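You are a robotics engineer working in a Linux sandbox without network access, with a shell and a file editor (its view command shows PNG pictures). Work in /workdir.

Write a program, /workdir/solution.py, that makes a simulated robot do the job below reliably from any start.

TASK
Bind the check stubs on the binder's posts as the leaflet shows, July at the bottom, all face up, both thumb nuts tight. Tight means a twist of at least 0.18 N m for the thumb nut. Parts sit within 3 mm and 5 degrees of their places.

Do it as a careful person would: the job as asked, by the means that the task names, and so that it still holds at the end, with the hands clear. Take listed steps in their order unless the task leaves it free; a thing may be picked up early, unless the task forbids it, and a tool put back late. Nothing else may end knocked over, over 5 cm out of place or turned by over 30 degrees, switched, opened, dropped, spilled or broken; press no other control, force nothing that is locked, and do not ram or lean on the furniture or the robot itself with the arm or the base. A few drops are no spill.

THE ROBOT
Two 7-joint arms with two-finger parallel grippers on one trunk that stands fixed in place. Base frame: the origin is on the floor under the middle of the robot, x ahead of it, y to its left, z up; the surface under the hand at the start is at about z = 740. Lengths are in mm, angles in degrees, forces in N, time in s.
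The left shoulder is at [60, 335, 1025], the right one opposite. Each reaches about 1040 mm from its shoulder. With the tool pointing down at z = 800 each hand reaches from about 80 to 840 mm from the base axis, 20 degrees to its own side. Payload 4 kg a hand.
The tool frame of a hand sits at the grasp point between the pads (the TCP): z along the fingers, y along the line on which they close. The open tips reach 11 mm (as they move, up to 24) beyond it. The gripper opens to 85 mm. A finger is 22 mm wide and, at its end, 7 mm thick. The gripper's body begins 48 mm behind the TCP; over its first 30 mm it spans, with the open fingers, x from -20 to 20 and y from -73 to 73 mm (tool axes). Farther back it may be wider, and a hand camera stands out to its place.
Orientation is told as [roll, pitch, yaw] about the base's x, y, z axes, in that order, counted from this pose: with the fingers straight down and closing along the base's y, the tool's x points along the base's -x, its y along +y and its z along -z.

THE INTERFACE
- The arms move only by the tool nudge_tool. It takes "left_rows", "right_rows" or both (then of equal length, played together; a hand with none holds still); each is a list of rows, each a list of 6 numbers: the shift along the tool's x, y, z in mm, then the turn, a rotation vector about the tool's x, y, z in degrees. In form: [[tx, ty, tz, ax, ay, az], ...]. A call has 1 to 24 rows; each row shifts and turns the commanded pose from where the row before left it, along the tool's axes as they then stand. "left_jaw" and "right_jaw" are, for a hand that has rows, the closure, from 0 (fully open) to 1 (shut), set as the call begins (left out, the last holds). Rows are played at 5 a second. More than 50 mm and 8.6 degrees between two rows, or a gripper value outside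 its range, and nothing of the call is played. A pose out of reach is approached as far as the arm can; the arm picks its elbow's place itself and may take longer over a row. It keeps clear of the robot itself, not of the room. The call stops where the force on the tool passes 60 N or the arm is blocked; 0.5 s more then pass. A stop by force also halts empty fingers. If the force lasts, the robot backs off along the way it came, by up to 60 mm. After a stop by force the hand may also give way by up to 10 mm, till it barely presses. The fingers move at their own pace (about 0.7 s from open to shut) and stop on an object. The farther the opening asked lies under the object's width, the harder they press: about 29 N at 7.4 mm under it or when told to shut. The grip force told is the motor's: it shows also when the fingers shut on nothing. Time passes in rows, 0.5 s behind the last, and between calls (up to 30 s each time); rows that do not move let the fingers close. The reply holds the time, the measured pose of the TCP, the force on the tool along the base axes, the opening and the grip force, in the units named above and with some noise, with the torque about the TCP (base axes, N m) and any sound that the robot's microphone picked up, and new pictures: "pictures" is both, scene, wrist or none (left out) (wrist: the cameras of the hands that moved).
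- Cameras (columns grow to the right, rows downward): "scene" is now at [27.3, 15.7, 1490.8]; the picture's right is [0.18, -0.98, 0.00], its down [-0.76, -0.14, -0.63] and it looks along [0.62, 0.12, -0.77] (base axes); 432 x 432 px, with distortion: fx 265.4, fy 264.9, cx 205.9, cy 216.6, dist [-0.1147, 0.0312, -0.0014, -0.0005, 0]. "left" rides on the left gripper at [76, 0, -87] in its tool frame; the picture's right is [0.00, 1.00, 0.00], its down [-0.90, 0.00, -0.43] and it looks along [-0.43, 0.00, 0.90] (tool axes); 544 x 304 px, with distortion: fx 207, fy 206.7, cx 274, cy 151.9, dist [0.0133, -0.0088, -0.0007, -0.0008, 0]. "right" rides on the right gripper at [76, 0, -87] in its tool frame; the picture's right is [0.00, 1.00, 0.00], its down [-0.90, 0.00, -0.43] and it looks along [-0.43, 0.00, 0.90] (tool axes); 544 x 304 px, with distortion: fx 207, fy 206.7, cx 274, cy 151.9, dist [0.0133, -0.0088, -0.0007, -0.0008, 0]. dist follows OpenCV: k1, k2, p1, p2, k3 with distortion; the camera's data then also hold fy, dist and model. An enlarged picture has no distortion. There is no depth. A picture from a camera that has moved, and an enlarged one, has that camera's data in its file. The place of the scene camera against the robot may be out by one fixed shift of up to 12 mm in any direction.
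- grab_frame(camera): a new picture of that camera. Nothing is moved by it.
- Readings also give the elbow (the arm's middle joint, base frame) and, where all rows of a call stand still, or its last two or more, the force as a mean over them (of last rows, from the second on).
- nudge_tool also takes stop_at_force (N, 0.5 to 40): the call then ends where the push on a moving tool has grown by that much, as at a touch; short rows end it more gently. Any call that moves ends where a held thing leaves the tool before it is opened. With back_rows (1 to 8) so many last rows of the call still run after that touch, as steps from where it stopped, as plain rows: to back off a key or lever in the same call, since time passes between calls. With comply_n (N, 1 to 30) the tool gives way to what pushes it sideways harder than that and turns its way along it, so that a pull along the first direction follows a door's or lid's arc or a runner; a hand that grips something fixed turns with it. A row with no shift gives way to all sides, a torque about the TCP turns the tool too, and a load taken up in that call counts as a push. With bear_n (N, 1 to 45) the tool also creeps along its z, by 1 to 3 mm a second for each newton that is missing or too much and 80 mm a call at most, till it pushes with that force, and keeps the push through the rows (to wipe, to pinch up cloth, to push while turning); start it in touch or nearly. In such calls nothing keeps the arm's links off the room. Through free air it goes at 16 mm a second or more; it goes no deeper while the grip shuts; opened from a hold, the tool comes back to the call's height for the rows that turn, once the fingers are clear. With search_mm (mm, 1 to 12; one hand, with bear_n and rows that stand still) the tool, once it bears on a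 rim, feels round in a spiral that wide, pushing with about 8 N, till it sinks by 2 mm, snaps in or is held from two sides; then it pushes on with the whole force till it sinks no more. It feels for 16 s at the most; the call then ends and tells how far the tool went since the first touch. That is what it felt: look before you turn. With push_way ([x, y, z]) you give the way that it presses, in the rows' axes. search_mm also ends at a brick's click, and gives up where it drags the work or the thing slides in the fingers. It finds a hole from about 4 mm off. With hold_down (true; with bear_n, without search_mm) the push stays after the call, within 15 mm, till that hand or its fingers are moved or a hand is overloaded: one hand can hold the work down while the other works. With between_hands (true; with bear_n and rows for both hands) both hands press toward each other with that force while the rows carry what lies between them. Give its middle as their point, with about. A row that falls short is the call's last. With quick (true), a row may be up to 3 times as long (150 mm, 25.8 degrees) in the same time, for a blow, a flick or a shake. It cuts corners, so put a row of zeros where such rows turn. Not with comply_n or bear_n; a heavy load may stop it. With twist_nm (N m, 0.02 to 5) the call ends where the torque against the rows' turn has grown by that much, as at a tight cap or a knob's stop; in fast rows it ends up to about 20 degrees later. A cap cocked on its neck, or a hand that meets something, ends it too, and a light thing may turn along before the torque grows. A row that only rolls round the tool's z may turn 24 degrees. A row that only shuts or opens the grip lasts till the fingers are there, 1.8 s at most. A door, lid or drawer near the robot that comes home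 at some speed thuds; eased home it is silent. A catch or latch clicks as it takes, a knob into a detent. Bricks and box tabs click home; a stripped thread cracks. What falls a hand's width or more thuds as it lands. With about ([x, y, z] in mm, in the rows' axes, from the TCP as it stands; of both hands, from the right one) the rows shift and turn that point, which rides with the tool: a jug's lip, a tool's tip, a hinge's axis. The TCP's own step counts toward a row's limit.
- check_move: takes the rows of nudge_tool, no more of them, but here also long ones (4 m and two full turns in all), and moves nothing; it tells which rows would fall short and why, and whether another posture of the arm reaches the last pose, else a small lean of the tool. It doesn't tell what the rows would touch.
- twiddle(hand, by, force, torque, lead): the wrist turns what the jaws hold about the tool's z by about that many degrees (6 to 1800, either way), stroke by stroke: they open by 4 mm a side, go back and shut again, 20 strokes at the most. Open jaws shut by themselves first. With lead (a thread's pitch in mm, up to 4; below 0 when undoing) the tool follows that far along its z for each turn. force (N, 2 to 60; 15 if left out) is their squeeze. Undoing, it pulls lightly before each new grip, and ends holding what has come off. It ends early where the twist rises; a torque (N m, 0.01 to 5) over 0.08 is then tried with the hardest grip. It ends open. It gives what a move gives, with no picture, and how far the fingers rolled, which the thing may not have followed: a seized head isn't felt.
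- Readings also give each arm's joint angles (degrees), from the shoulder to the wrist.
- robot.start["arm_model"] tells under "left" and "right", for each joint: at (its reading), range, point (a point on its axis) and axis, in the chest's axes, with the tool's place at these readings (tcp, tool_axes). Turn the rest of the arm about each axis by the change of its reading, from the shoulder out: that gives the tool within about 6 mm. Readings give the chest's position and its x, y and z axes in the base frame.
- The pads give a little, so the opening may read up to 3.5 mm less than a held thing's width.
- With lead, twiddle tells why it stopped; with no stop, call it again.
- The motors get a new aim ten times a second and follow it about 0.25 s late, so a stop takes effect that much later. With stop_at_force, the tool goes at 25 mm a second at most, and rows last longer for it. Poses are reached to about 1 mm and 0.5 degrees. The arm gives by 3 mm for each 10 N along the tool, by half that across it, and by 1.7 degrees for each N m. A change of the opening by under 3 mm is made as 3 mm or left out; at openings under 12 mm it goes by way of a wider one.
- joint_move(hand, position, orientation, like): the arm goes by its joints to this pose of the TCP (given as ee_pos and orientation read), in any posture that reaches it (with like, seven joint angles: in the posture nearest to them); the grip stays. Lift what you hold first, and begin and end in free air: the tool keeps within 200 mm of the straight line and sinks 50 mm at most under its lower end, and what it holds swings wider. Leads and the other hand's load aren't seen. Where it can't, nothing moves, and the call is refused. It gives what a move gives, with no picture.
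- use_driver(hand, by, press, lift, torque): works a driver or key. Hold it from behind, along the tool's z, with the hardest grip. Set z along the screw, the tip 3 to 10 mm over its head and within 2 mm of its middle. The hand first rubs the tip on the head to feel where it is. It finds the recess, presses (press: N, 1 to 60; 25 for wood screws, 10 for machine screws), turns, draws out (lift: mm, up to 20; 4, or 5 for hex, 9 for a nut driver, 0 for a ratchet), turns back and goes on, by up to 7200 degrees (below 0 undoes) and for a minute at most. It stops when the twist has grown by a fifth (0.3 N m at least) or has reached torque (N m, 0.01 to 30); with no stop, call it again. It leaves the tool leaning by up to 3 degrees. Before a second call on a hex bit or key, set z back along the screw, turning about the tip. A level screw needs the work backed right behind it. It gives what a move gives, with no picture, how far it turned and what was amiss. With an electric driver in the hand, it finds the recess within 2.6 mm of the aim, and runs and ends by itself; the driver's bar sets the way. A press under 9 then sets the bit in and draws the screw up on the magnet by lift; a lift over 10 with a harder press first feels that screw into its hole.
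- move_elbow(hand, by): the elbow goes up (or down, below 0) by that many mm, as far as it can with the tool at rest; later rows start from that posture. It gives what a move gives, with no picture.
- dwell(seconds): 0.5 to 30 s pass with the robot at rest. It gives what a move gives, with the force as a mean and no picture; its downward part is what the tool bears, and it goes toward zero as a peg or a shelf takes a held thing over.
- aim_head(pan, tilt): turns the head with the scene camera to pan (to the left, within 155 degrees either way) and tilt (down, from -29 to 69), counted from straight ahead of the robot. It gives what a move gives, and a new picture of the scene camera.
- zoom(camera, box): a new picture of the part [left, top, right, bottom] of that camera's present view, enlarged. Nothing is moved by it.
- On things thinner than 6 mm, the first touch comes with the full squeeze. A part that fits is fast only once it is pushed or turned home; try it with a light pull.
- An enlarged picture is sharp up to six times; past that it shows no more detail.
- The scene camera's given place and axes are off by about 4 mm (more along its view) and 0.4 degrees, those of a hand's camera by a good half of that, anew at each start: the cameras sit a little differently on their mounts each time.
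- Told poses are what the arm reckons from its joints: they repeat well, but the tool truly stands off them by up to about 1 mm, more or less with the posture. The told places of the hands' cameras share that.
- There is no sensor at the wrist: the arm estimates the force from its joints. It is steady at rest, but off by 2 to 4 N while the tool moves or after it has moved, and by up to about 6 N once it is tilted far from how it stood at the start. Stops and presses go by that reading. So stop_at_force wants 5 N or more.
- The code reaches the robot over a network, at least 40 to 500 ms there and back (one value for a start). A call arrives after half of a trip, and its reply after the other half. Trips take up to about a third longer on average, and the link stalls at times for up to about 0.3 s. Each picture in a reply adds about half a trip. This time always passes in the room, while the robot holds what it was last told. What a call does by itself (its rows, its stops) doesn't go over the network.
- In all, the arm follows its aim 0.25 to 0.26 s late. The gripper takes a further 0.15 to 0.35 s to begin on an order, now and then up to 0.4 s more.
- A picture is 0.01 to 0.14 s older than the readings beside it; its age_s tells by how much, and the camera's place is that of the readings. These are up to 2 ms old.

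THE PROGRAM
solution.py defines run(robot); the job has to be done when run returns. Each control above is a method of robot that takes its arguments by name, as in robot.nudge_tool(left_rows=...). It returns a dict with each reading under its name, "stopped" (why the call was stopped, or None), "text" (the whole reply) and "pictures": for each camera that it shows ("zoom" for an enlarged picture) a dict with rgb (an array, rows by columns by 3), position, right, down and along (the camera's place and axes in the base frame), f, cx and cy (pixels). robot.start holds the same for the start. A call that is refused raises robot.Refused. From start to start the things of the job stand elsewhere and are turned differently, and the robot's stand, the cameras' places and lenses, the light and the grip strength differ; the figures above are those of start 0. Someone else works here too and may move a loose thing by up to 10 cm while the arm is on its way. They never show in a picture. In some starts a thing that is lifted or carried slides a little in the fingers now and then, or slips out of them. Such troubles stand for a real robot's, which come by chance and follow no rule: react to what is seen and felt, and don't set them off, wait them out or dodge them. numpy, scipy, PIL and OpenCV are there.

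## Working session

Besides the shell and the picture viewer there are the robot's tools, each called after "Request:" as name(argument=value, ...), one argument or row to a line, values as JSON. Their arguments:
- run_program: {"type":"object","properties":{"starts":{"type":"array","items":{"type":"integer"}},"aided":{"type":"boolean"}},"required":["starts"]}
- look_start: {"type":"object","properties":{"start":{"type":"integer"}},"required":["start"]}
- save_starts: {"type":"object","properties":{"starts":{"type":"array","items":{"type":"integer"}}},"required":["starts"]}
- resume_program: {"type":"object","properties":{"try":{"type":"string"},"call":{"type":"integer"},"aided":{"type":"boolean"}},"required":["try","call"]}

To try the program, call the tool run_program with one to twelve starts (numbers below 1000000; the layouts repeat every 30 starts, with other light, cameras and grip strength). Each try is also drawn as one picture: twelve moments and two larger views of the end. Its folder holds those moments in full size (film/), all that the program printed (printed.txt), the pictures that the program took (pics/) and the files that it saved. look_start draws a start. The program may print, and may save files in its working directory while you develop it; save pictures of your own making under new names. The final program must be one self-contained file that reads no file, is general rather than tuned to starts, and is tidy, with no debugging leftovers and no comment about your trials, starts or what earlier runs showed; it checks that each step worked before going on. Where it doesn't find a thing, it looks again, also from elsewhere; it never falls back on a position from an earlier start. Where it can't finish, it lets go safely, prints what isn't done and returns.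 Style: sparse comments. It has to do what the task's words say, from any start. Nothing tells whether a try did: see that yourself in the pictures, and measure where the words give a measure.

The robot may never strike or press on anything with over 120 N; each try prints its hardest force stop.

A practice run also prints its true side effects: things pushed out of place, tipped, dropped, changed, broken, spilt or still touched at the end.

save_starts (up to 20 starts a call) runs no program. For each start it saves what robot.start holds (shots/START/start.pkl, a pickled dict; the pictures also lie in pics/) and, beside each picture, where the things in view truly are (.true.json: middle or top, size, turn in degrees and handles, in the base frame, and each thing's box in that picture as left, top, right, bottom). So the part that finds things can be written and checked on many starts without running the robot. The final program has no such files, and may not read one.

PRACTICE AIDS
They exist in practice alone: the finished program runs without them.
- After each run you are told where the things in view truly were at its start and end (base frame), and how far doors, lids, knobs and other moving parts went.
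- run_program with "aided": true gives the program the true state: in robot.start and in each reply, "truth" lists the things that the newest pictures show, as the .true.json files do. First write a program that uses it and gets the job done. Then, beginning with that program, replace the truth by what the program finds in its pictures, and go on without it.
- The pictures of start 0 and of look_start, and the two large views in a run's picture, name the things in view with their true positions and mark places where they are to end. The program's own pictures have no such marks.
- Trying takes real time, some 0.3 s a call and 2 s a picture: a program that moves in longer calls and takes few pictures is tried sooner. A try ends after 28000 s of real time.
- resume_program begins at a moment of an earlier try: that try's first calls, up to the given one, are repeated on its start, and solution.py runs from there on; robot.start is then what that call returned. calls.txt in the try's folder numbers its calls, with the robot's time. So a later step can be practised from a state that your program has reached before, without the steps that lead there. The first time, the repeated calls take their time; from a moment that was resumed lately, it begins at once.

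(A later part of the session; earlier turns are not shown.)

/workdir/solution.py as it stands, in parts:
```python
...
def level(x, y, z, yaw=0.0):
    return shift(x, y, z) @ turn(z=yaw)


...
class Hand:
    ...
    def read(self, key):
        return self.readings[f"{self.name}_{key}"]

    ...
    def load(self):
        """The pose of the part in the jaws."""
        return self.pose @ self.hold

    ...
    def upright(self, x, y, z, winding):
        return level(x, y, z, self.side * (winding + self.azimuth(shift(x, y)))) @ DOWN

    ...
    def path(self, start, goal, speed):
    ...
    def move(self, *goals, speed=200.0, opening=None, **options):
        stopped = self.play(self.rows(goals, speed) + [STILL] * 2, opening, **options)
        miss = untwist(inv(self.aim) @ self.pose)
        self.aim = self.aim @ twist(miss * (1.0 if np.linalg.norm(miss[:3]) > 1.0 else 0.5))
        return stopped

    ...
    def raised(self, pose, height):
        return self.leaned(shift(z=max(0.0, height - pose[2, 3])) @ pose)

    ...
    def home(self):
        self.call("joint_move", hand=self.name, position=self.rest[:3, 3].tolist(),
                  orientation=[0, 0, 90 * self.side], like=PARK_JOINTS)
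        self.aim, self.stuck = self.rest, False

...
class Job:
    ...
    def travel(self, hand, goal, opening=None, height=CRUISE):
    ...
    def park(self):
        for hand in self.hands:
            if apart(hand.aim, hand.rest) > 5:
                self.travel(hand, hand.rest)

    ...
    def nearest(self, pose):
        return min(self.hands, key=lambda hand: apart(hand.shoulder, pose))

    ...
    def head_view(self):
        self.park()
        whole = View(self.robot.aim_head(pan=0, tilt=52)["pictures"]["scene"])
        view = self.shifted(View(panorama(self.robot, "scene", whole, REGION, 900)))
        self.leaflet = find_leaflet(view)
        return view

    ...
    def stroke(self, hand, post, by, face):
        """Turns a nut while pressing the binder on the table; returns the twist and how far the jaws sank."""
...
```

```bash
cd /workdir; grep -n "NUT_DOWN" solution.py | head -3; sed -n 430,472p solution.py; sed -n 503,507p solution.py
```

```text
1041:NUT_DOWN = POST_TOP + 1
1861:        left = 360 * max(0.0, self.sight_nut(hand, post) - NUT_DOWN)
1871:            torque, sunk = self.stroke(hand, post, by, NUT_DOWN + np.clip(left / 360, 0, 6))
    """A washer or a nut, of tiers (radius, top, bottom). Its frame is the middle of its upper face."""

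    def __init__(self, name, colour, *tiers):
        radius, self.thick = tiers[0][0], -tiers[-1][2]
        self.name, self.colour, self.tiers, self.half = name, colour, tiers, (radius, radius)
        self.width, self.thin = 2 * radius, False
        self.holes = circle(3.3, count=32)
        self.border = circle(radius, count=48)
        self.outline = self.flanks = np.concatenate([self.border, self.holes])
        self.face = circle(0.65 * radius)[:, 0]
        self.margins = [self.face]
        self.depth = min(self.thick + 1.0, 12.5)
        self.leeway = self.depth - 2.5
        self.squeeze = 0.0
        self.res = 0.35
        self.gape = self.width + 11
        self.slack = (5, 5, 8, 6, 6, 0)
        self.fair, self.good = (1.4, 1.6) if len(tiers) == 1 else (1.1, 1.5)
        self.tint = colour

    def edges(self, view, pose):
        """The edges that the camera sees."""
        toward = unit(apply(inv(pose), view.eye))
        side = unit(np.cross(toward, (0, 0, 1)))
        pieces = [self.holes, self.holes - (0, 0, self.thick)] if abs(toward[2]) > 0.3 else []
        for radius, top, bottom in self.tiers:
            pieces += [circle(radius, (0, 0, z)) for z in (top, bottom)]
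            pieces += [line(k * side + (0, 0, top), k * side + (0, 0, bottom), 1.5) for k in (-radius, radius)]
        edges = np.concatenate(pieces)
        x, y, z = (edges.mean(1) + np.arange(0.5, 28, 0.5)[:, None, None] * toward).T
        hidden = np.any([(np.hypot(x, y) < radius - 0.15)
                         & (z < top - 0.1) & (z > bottom + 0.1) for radius, top, bottom in self.tiers], (0, 2))
        return edges[~hidden & (np.abs(unit(edges[:, 1] - edges[:, 0]) @ toward) < 0.9)]

    def ways_to_lie(self, view, guess):
        """Poses that it may have near the guess: the level ones, then the tilted ones."""
        flat, middle = resting(self, guess), shift(z=-self.thick / 2)
        sided = len(self.tiers) > 1
        yield flat + [other_side(self, pose) for pose in flat if sided] + [guess]
        yield [flat[1] @ middle @ turn(z=bearing) @ turn(x=tilt) @ inv(middle)
               for tilt in (20, 35, 50, 70, 90) + (110, 130, 145, 160) * sided
               for bearing in range(0, 360, 10 if tilt == 90 else 20)]

def make_rings():
    return ([Ring("washer", (150, 150, 160), (10.5, 0, -6)) for _ in range(2)],
            [Ring("thumb nut", (130, 90, 20), (13, 0, -9), (8, -9, -14)) for _ in range(2)])
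```

```bash
cd /workdir && ls runs | wc -l; grep -l -i "stroke" runs/*/log.txt 2>/dev/null | tail -30; f=$(grep -l -i "stroke" runs/064*/log.txt | head -1); grep -i -E "stroke|nutface|tight" $f | cut -c1-200 | tail -70
```

```text
244
runs/030_start7/log.txt
runs/030_start8/log.txt
runs/030_start9/log.txt
runs/031_start10/log.txt
runs/031_start12/log.txt
runs/031_start13/log.txt
runs/031_start17/log.txt
runs/031_start19/log.txt
runs/032_start11/log.txt
runs/032_start15/log.txt
runs/032_start20/log.txt
runs/032_start21/log.txt
runs/032_start22/log.txt
runs/032_start24/log.txt
runs/032_start25/log.txt
runs/041_start108/log.txt
runs/041_start109/log.txt
runs/041_start110/log.txt
runs/041_start111/log.txt
runs/041_start112/log.txt
runs/041_start113/log.txt
runs/041_start114/log.txt
runs/041_start115/log.txt
runs/041_start116/log.txt
runs/041_start117/log.txt
runs/041_start118/log.txt
runs/041_start119/log.txt
runs/046_start206/log.txt
runs/046_start208/log.txt
runs/046_start209/log.txt
```

```bash
cd /workdir && for r in 041_start110 041_start115 046_start206; do echo == $r; grep -i "stroke" runs/$r/log.txt </dev/null | cut -c1-120 | tail -48; done
```

```text
== 041_start110
 940.4 stroke 8 841.0 0.24 0.50 [8.80 24.8 21.6] - 
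 946.6 stroke 8 841.0 0.20 0.60 [6.70 25.6 21.5] - 
 952.8 stroke 8 841.0 0.17 1.10 [7.30 25.9 21.8] - 
 958.8 stroke 8 841.0 0.06 0.80 [8.80 25.9 21.7] - 
 964.9 stroke 8 841.0 -0.04 1.10 [8.90 25.3 21.8] - 
 971.1 stroke 8 841.0 -0.07 0.90 [8.90 24.3 22.3] - 
 977.4 stroke 8 841.0 0.20 0.50 [9.70 24.0 21.8] - 
 983.3 stroke 8 841.0 0.27 0.70 [7.60 24.8 21.8] - 
1016.3 stroke 270 846.6 0.00 2.60 [8.30 24.0 21.7] - 
1035.3 stroke 270 845.9 -0.01 1.20 [7.70 24.0 22.1] - 
1054.3 stroke 270 845.1 -0.01 1.60 [8.60 24.0 22.1] - 
1073.4 stroke 270 844.4 0.03 1.20 [7.40 24.0 21.3] - 
1092.5 stroke 270 843.6 0.02 1.50 [6.30 24.0 22.1] - 
1110.3 stroke 270 842.9 0.02 1.30 [8.20 24.0 22.0] - 
1121.4 stroke 90 842.1 -0.01 0.20 [7.70 24.0 21.7] - 
1131.8 stroke 90 841.9 0.02 0.40 [6.50 24.0 21.5] - 
1141.9 stroke 90 841.6 0.00 0.40 [6.10 24.0 21.5] - 
1149.8 stroke 27 841.4 0.00 0.10 [7.80 24.0 21.8] - 
1156.3 stroke 27 841.3 0.03 0.20 [8.60 24.0 21.7] - 
1165.3 stroke 27 841.2 0.00 0.20 [9.90 24.0 21.8] - 
1173.1 stroke 27 841.1 0.02 0.20 [8.60 24.0 22.3] - 
1181.0 stroke 27 841.1 0.03 0.10 [7.40 24.0 22.1] - 
1190.1 stroke 27 841.0 0.03 0.10 [10.0 24.0 21.4] - 
1197.7 stroke 27 841.0 0.04 0.10 [9.30 24.0 21.8] - 
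1205.6 stroke 27 841.0 0.07 0.10 [8.00 24.0 21.6] - 
1212.7 stroke 27 841.0 0.10 0.30 [7.20 24.0 21.9] - 
1220.6 stroke 27 841.0 0.11 0.20 [8.80 24.0 21.7] - 
1229.5 stroke 27 841.0 0.12 0.30 [7.60 24.0 22.2] - 
1238.6 stroke 27 841.0 0.11 0.60 [9.90 24.0 21.7] - 
1247.6 stroke 27 841.0 0.18 0.10 [8.60 24.3 21.4] - 
1254.2 stroke 27 841.0 0.18 0.30 [9.50 24.3 21.3] - 
1262.0 stroke 27 841.0 0.24 0.30 [9.20 24.3 22.0] - 
1268.0 stroke 8 841.0 0.21 0.00 [8.20 24.3 21.5] - 
1274.2 stroke 8 841.0 0.24 0.30 [8.80 24.8 21.8] - 
1281.5 stroke 8 841.0 0.13 1.30 [8.90 25.6 22.0] - 
1287.4 stroke 8 841.0 0.12 1.10 [6.20 25.9 21.8] - 
1293.4 stroke 8 841.0 0.03 0.90 [7.30 25.6 21.6] - 
1299.4 stroke 8 841.0 -0.02 1.00 [6.20 24.8 22.4] - 
1322.5 stroke 27 841.0 0.19 2.30 [4.80 25.6 22.1] - 
1329.8 stroke 8 841.0 0.09 1.00 [7.00 25.9 21.7] - 
1335.7 stroke 8 841.0 0.03 0.70 [7.60 25.6 21.7] - 
1343.4 stroke 8 841.0 -0.11 0.90 [7.20 24.3 21.7] - 
1349.6 stroke 8 841.0 0.26 0.70 [8.60 24.3 22.2] - 
1376.3 stroke 8 841.0 0.15 0.90 [8.90 25.9 21.2] - 
1382.3 stroke 8 841.0 0.08 0.90 [6.20 25.9 22.3] - 
1389.7 stroke 8 841.0 0.00 1.40 [6.70 25.3 21.6] - 
1395.8 stroke 8 841.0 -0.09 1.70 [9.20 24.0 22.0] - 
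1401.8 stroke 8 841.0 0.25 1.30 [8.70 24.8 22.2] - 
== 041_start115
 698.1 stroke 270 847.0 0.01 1.20 [8.90 23.9 22.9] - 
 715.9 stroke 270 846.6 0.00 1.10 [10.3 23.9 22.5] - 
 733.9 stroke 270 845.9 0.02 0.90 [8.60 23.9 23.0] - 
 751.9 stroke 270 845.1 0.02 1.30 [8.70 23.9 22.4] - 
 769.7 stroke 270 844.4 0.02 1.20 [7.40 23.9 22.3] - 
 787.7 stroke 270 843.6 0.02 1.30 [9.50 23.9 22.5] - 
 805.4 stroke 270 842.9 0.04 1.20 [9.70 23.9 22.2] - 
 816.5 stroke 90 842.1 0.06 0.70 [8.90 23.9 22.7] - 
 826.6 stroke 90 841.9 0.07 0.60 [9.80 23.9 23.2] - 
 838.2 stroke 90 841.6 0.16 0.40 [8.80 23.9 22.9] - 
 847.2 stroke 27 841.4 0.18 0.20 [9.60 24.5 23.0] - 
 855.0 stroke 27 841.3 0.23 0.20 [7.20 24.5 22.7] - 
 862.2 stroke 8 841.2 0.18 0.10 [8.00 24.5 22.9] - 
 870.1 stroke 27 841.2 0.24 0.30 [8.80 24.5 22.8] - 
 876.5 stroke 8 841.1 0.25 0.10 [8.00 24.5 23.1] - 
 882.3 stroke 8 841.1 0.25 0.10 [7.90 24.5 23.1] - 
 916.3 stroke 270 846.8 0.03 1.10 [9.50 23.9 22.3] - 
 934.2 stroke 270 846.0 -0.01 0.90 [8.10 23.9 23.2] - 
 951.9 stroke 270 845.3 0.02 1.10 [8.40 23.9 23.0] - 
 969.5 stroke 270 844.5 0.02 1.20 [10.4 23.9 22.8] - 
 987.0 stroke 270 843.8 0.03 0.70 [10.0 23.9 22.7] - 
1004.7 stroke 270 843.0 0.03 1.20 [9.90 23.9 22.5] - 
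1014.4 stroke 90 842.3 0.01 0.50 [7.20 23.9 22.8] - 
1024.7 stroke 90 842.0 0.01 0.30 [7.00 23.9 22.6] - 
1034.9 stroke 90 841.8 0.02 0.30 [8.40 23.9 23.2] - 
1045.2 stroke 90 841.5 0.02 0.60 [10.6 23.9 23.2] - 
1052.9 stroke 27 841.3 0.03 0.10 [8.90 23.9 22.9] - 
1059.3 stroke 27 841.2 0.04 0.20 [9.00 23.9 23.1] - 
1067.5 stroke 27 841.1 0.04 0.30 [8.60 23.9 23.0] - 
1073.8 stroke 27 841.1 0.04 0.10 [8.00 23.9 22.8] - 
1081.4 stroke 27 841.0 0.07 0.00 [8.00 23.9 22.5] - 
1089.0 stroke 27 841.0 0.07 0.10 [9.40 23.9 22.5] - 
1095.3 stroke 27 841.0 0.12 0.10 [9.20 23.9 23.1] - 
1103.1 stroke 27 841.0 0.12 0.10 [10.0 23.9 22.9] - 
1109.4 stroke 27 841.0 0.10 0.10 [9.70 23.9 22.8] - 
1118.4 stroke 27 841.0 0.23 0.10 [10.2 24.5 22.2] - 
1124.2 stroke 8 841.0 0.19 0.00 [7.00 24.5 23.1] - 
1132.0 stroke 27 841.0 0.22 0.10 [7.60 24.5 22.6] - 
1138.3 stroke 8 841.0 0.22 0.00 [8.90 24.5 22.7] - 
1144.2 stroke 8 841.0 0.28 0.10 [7.10 24.5 23.2] - 
1150.2 stroke 8 841.0 0.20 0.30 [10.3 24.5 22.7] - 
1157.6 stroke 8 841.0 0.25 0.00 [6.80 24.5 23.0] - 
1182.8 stroke 8 841.0 -0.06 0.40 [5.10 24.5 23.0] - 
1189.2 stroke 8 841.0 -0.03 0.10 [6.10 23.9 22.7] - 
1195.4 stroke 8 841.0 0.32 0.30 [8.10 24.8 23.2] - 
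== 046_start206
1293.9 stroke 27 841.0 0.20 2.80 [3.80 25.8 19.8] - 
1303.2 stroke 8 841.0 0.06 0.70 [6.10 25.5 19.6] - 
1310.5 stroke 8 841.0 -0.02 0.90 [8.50 25.2 19.8] - 
1319.8 stroke 8 841.0 0.14 0.60 [7.60 24.1 19.6] - 
1327.1 stroke 8 841.0 0.20 2.00 [6.80 25.2 19.5] - 
1334.6 stroke 8 841.0 0.15 1.40 [6.90 25.5 19.9] - 
1343.8 stroke 8 841.0 0.16 1.20 [6.90 25.8 19.9] - 
1352.7 stroke 8 841.0 0.02 1.10 [6.40 25.5 20.0] - 
1361.8 stroke 8 841.0 -0.05 1.30 [7.60 24.8 20.0] - 
1372.5 stroke 8 841.0 0.26 0.80 [9.50 24.5 19.9] - 
1412.0 stroke 270 847.0 0.03 1.50 [8.00 24.1 19.9] - 
1431.3 stroke 270 846.9 0.02 1.20 [7.40 24.1 19.7] - 
1450.5 stroke 270 846.1 0.02 0.90 [6.30 24.1 20.1] - 
1469.9 stroke 270 845.4 -0.03 1.20 [8.30 24.1 19.9] - 
1489.3 stroke 270 844.6 0.03 1.50 [7.60 24.1 19.9] - 
1508.6 stroke 270 843.9 0.02 1.10 [7.30 24.1 19.7] - 
1528.0 stroke 270 843.1 0.06 1.60 [8.50 24.1 19.7] - 
1540.8 stroke 90 842.4 -0.01 0.50 [7.20 24.1 19.9] - 
1552.7 stroke 90 842.1 0.09 0.60 [5.50 24.1 19.8] - 
1564.6 stroke 90 841.9 0.16 0.60 [7.40 24.1 20.0] - 
1574.4 stroke 27 841.6 0.12 0.20 [7.60 24.1 20.1] - 
1582.6 stroke 27 841.6 0.15 0.20 [5.90 24.5 19.7] - 
1592.2 stroke 27 841.5 0.18 0.30 [5.90 24.5 19.8] - 
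1600.0 stroke 27 841.4 0.21 0.60 [7.10 24.5 20.1] - 
1609.1 stroke 8 841.3 0.16 0.20 [9.90 24.5 19.2] - 
1617.0 stroke 27 841.3 0.25 0.60 [7.10 24.8 19.4] - 
1624.5 stroke 8 841.2 0.18 0.90 [7.10 25.5 19.5] - 
1633.9 stroke 8 841.2 0.08 1.00 [7.40 25.8 19.8] - 
1641.2 stroke 8 841.2 0.02 1.00 [8.40 25.5 19.5] - 
1649.0 stroke 8 841.2 -0.09 0.60 [6.20 25.2 19.7] - 
1656.3 stroke 8 841.1 0.13 0.90 [11.2 24.1 19.6] - 
1665.5 stroke 8 841.1 0.22 0.60 [5.30 25.2 19.8] - 
1672.9 stroke 8 841.1 0.14 0.80 [5.30 25.5 19.7] - 
1682.0 stroke 8 841.1 0.07 1.10 [7.70 25.8 19.7] - 
1689.5 stroke 8 841.1 0.02 1.30 [6.40 25.5 19.7] - 
1696.8 stroke 8 841.0 -0.10 1.10 [6.70 24.8 20.6] - 
1704.1 stroke 8 841.0 0.23 0.80 [9.10 24.5 19.9] - 
1711.3 stroke 8 841.0 0.19 0.80 [7.40 25.2 19.6] - 
1722.1 stroke 8 841.0 0.14 1.10 [6.60 25.8 20.2] - 
1729.4 stroke 8 841.0 0.07 0.70 [6.10 25.8 19.6] - 
1753.6 stroke 27 841.0 -0.12 2.10 [3.90 25.8 19.8] - 
1760.9 stroke 8 841.0 0.02 0.80 [5.60 25.5 19.8] - 
1768.2 stroke 8 841.0 -0.09 0.70 [7.10 24.8 20.2] - 
1775.5 stroke 8 841.0 0.28 0.50 [5.50 24.5 19.9] - 
1808.8 stroke 8 841.8 0.04 0.90 [4.90 25.8 19.6] - 
1816.2 stroke 8 841.8 -0.03 1.00 [8.10 25.2 19.6] - 
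1823.7 stroke 8 841.8 -0.03 1.00 [6.80 24.1 19.8] - 
1831.2 stroke 8 841.8 0.25 0.50 [6.90 24.8 19.6] - 
```

```bash
cd /workdir && cat > stub_twist.py <<'E'
import sys; sys.path.insert(0,'/workdir')
import solution_v9 as S, numpy as np, json
class Proxy:
    def __init__(s,robot):
        s._r=robot; s.start=robot.nudge_tool(left_rows=[[0]*6],right_rows=[[0]*6],pictures='both')
    def __getattr__(s,k): return getattr(s._r,k)
def run(robot):
    p=Proxy(robot); j=S.Job(p); t=p.start['t']
    cases=json.load(open('/workdir/twist_cases.json'))
    nuts=cases[min(cases,key=lambda k:abs(float(k)+1.5-t))]
    for h in j.hands: h.home()
    j.head_view()
    for x,y in nuts:
        j.binder=S.level(x,y,S.POST_TOP); h=j.nearest(j.binder)
        j.travel(h,h.upright(x,y,S.POST_TOP+40,175+135*h.side),j.nuts[0].gape)
        out=[]
        for by in (8,)*14:
            out.append(round(float(j.stroke(h,0,by,S.NUT_DOWN)[0]),2))
        print('nut',x,y,'twist in 8-degree tightening strokes',out)
        h.move(h.raised(h.aim,S.CRUISE))
    j.park()
E
echo '{"1752":[[564,-65],[622,-11]],"1167":[[481,53],[460,-24]]}' > twist_cases.json
cp stub_twist.py solution.py
```

```text
(no output)
```

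Request:
resume_program(
  try="069_start235",
  call=882,
)

```text
start 235: the program ran to its end; ended at 1984 s after 143 calls; force stops 0; side effects: none; picture: runs/074_start235/film.png
truly, at the start (base frame, mm): binder back middle [581.0, -27.0, 790.0], turned -135.0 degrees; july stub bundle middle [570.0, -358.0, 757.0], turned -86.0 degrees; august stub bundle middle [479.0, 318.0, 757.0], turned -92.0 degrees; september stub bundle middle [472.0, -208.0, 757.0], turned -90.0 degrees; third quarter divider middle [566.0, 155.0, 753.0], turned -89.0 degrees; october stub bundle middle [571.0, 315.0, 757.0], turned -91.0 degrees; november stub bundle middle [478.0, -361.0, 757.0], turned -89.0 degrees; december stub bundle middle [474.0, 164.0, 757.0], turned -95.0 degrees; fourth quarter divider middle [565.0, -210.0, 753.0], turned -86.0 degrees; binder cover middle [663.0, 312.0, 754.0], turned -92.0 degrees; post washer middle [654.0, 235.0, 747.0], turned 69.0 degrees; post washer middle [729.0, 175.0, 743.0], turned -96.0 degrees; thumb nut middle [690.0, -181.0, 751.0], turned -55.0 degrees; thumb nut middle [649.0, -340.0, 751.0], turned 158.0 degrees; right stub tray middle [567.0, -284.0, 746.0], turned -88.0 degrees; left stub tray middle [568.0, 235.0, 746.0], turned -92.0 degrees
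truly, at the end (base frame, mm): binder back middle [582.0, -27.0, 790.0], turned -139.0 degrees; july stub bundle middle [583.0, -27.0, 753.0], turned -139.0 degrees; august stub bundle middle [582.0, -27.0, 764.0], turned -139.0 degrees; september stub bundle middle [583.0, -26.0, 775.0], turned -139.0 degrees; october stub bundle middle [582.0, -27.0, 788.0], turned -139.0 degrees; november stub bundle middle [582.0, -26.0, 799.0], turned -139.0 degrees; december stub bundle middle [582.0, -26.0, 810.0], turned -139.0 degrees; binder cover middle [582.0, -27.0, 819.0], turned -139.0 degrees; thumb nut middle [563.0, -65.0, 834.0], turned -178.0 degrees; thumb nut middle [623.0, -12.0, 834.0], turned 79.0 degrees; right stub tray middle [567.0, -284.0, 746.0], turned -88.0 degrees; left stub tray middle [565.0, 246.0, 746.0], turned -92.0 degrees
nut 564 -65 twist in 8-degree tightening strokes [0.24, 0.43, 0.25, 0.09, 0.01, -0.08, 0.4, 0.26, 0.19, 0.13, -0.01, -0.04, 0.35, 0.21]
nut 622 -11 twist in 8-degree tightening strokes [0.06, -0.03, 0.28, 0.32, 0.22, 0.12, -0.06, -0.08, 0.34, 0.23, 0.17, 0.08, -0.01, 0.06]
```

Request:
resume_program(
  try="069_start238",
  call=634,
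)

```text
start 238: the program ran to its end; ended at 1378 s after 140 calls; force stops 0; side effects: none; picture: runs/075_start238/film.png
truly, at the start (base frame, mm): binder back middle [487.0, 10.0, 790.0], turned 76.0 degrees; july stub bundle middle [470.0, -365.0, 757.0], turned -85.0 degrees; august stub bundle middle [378.0, 350.0, 757.0], turned -90.0 degrees; september stub bundle middle [370.0, -216.0, 757.0], turned -89.0 degrees; third quarter divider middle [470.0, 190.0, 753.0], turned -87.0 degrees; october stub bundle middle [470.0, 350.0, 757.0], turned -89.0 degrees; november stub bundle middle [378.0, -370.0, 757.0], turned -88.0 degrees; december stub bundle middle [378.0, 196.0, 757.0], turned -93.0 degrees; fourth quarter divider middle [463.0, -217.0, 753.0], turned -85.0 degrees; binder cover middle [562.0, 350.0, 754.0], turned -90.0 degrees; post washer middle [606.0, 340.0, 747.0], turned -114.0 degrees; post washer middle [640.0, 247.0, 743.0], turned -92.0 degrees; thumb nut middle [549.0, -159.0, 751.0], turned 162.0 degrees; thumb nut middle [535.0, -304.0, 751.0], turned -130.0 degrees; left stub tray middle [470.0, 270.0, 746.0], turned -90.0 degrees; binder leaflet middle [770.0, 81.0, 873.0], turned -89.0 degrees
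truly, at the end (base frame, mm): binder back middle [487.0, 10.0, 790.0], turned 73.0 degrees; july stub bundle middle [487.0, 11.0, 753.0], turned 72.0 degrees; august stub bundle middle [487.0, 10.0, 764.0], turned 73.0 degrees; september stub bundle middle [488.0, 11.0, 775.0], turned 73.0 degrees; october stub bundle middle [487.0, 11.0, 788.0], turned 73.0 degrees; november stub bundle middle [488.0, 10.0, 799.0], turned 73.0 degrees; december stub bundle middle [488.0, 10.0, 810.0], turned 72.0 degrees; binder cover middle [488.0, 10.0, 819.0], turned 73.0 degrees; thumb nut middle [484.0, 53.0, 834.0], turned 53.0 degrees; thumb nut middle [460.0, -23.0, 834.0], turned 170.0 degrees; right stub tray middle [466.0, -291.0, 746.0], turned -87.0 degrees; left stub tray middle [470.0, 270.0, 746.0], turned -90.0 degrees
nut 481 53 twist in 8-degree tightening strokes [0.02, -0.08, 0.47, 0.33, 0.29, 0.05, -0.06, 0.12, 0.46, 0.33, 0.19, 0.07, -0.12, 0.21]
nut 460 -24 twist in 8-degree tightening strokes [0.18, 0.05, -0.07, 0.45, 0.39, 0.21, 0.15, -0.04, 0.0, 0.48, 0.39, 0.23, 0.1, -0.03]
```

```bash
cd /workdir && cp solution_v9.py solution.py && cmp solution.py runs/069_start238/solution.py && echo restored
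```

```text
restored
```

```bash
cd /workdir && for r in runs/06[789]_start*; do cmp -s solution.py $r/solution.py || echo "differs $r"; done; echo compared; grep -n -E "open\(|pickle|import os|import sys|truth|/workdir|imwrite|\.save\(" solution.py; grep -n "print(" solution.py; python3 -c "import ast;ast.parse(open('solution.py').read());print('parses')"; grep -l -E "left the tool|slipped out" runs/06[789]_start*/printed.txt | wc -l; cat runs/06[789]_start*/printed.txt | grep -c -E "left the tool|slipped out"; grep -l "Trying again" runs/06[789]_start*/printed.txt | wc -l; grep -l -E "Stopped|Not done" runs/06[789]_start*/printed.txt | wc -l
```

```text
compared
758:def footprint(view, part, pose, half, res):
783:    image, _, distance = footprint(view, ring, pose, 50, 0.5)
843:    image, seen, distance = footprint(view, part, pose, half, res)
1800:                print(f"Trying again: {trouble}")
1887:                print(f"Trying again: {trouble}")
1921:        print(f"Stopped: {reason}")
1924:                print(f"Not done: putting on the {part.name}")
1926:            print("Not done: tightening a thumb nut")
parses
6
12
11
0
```

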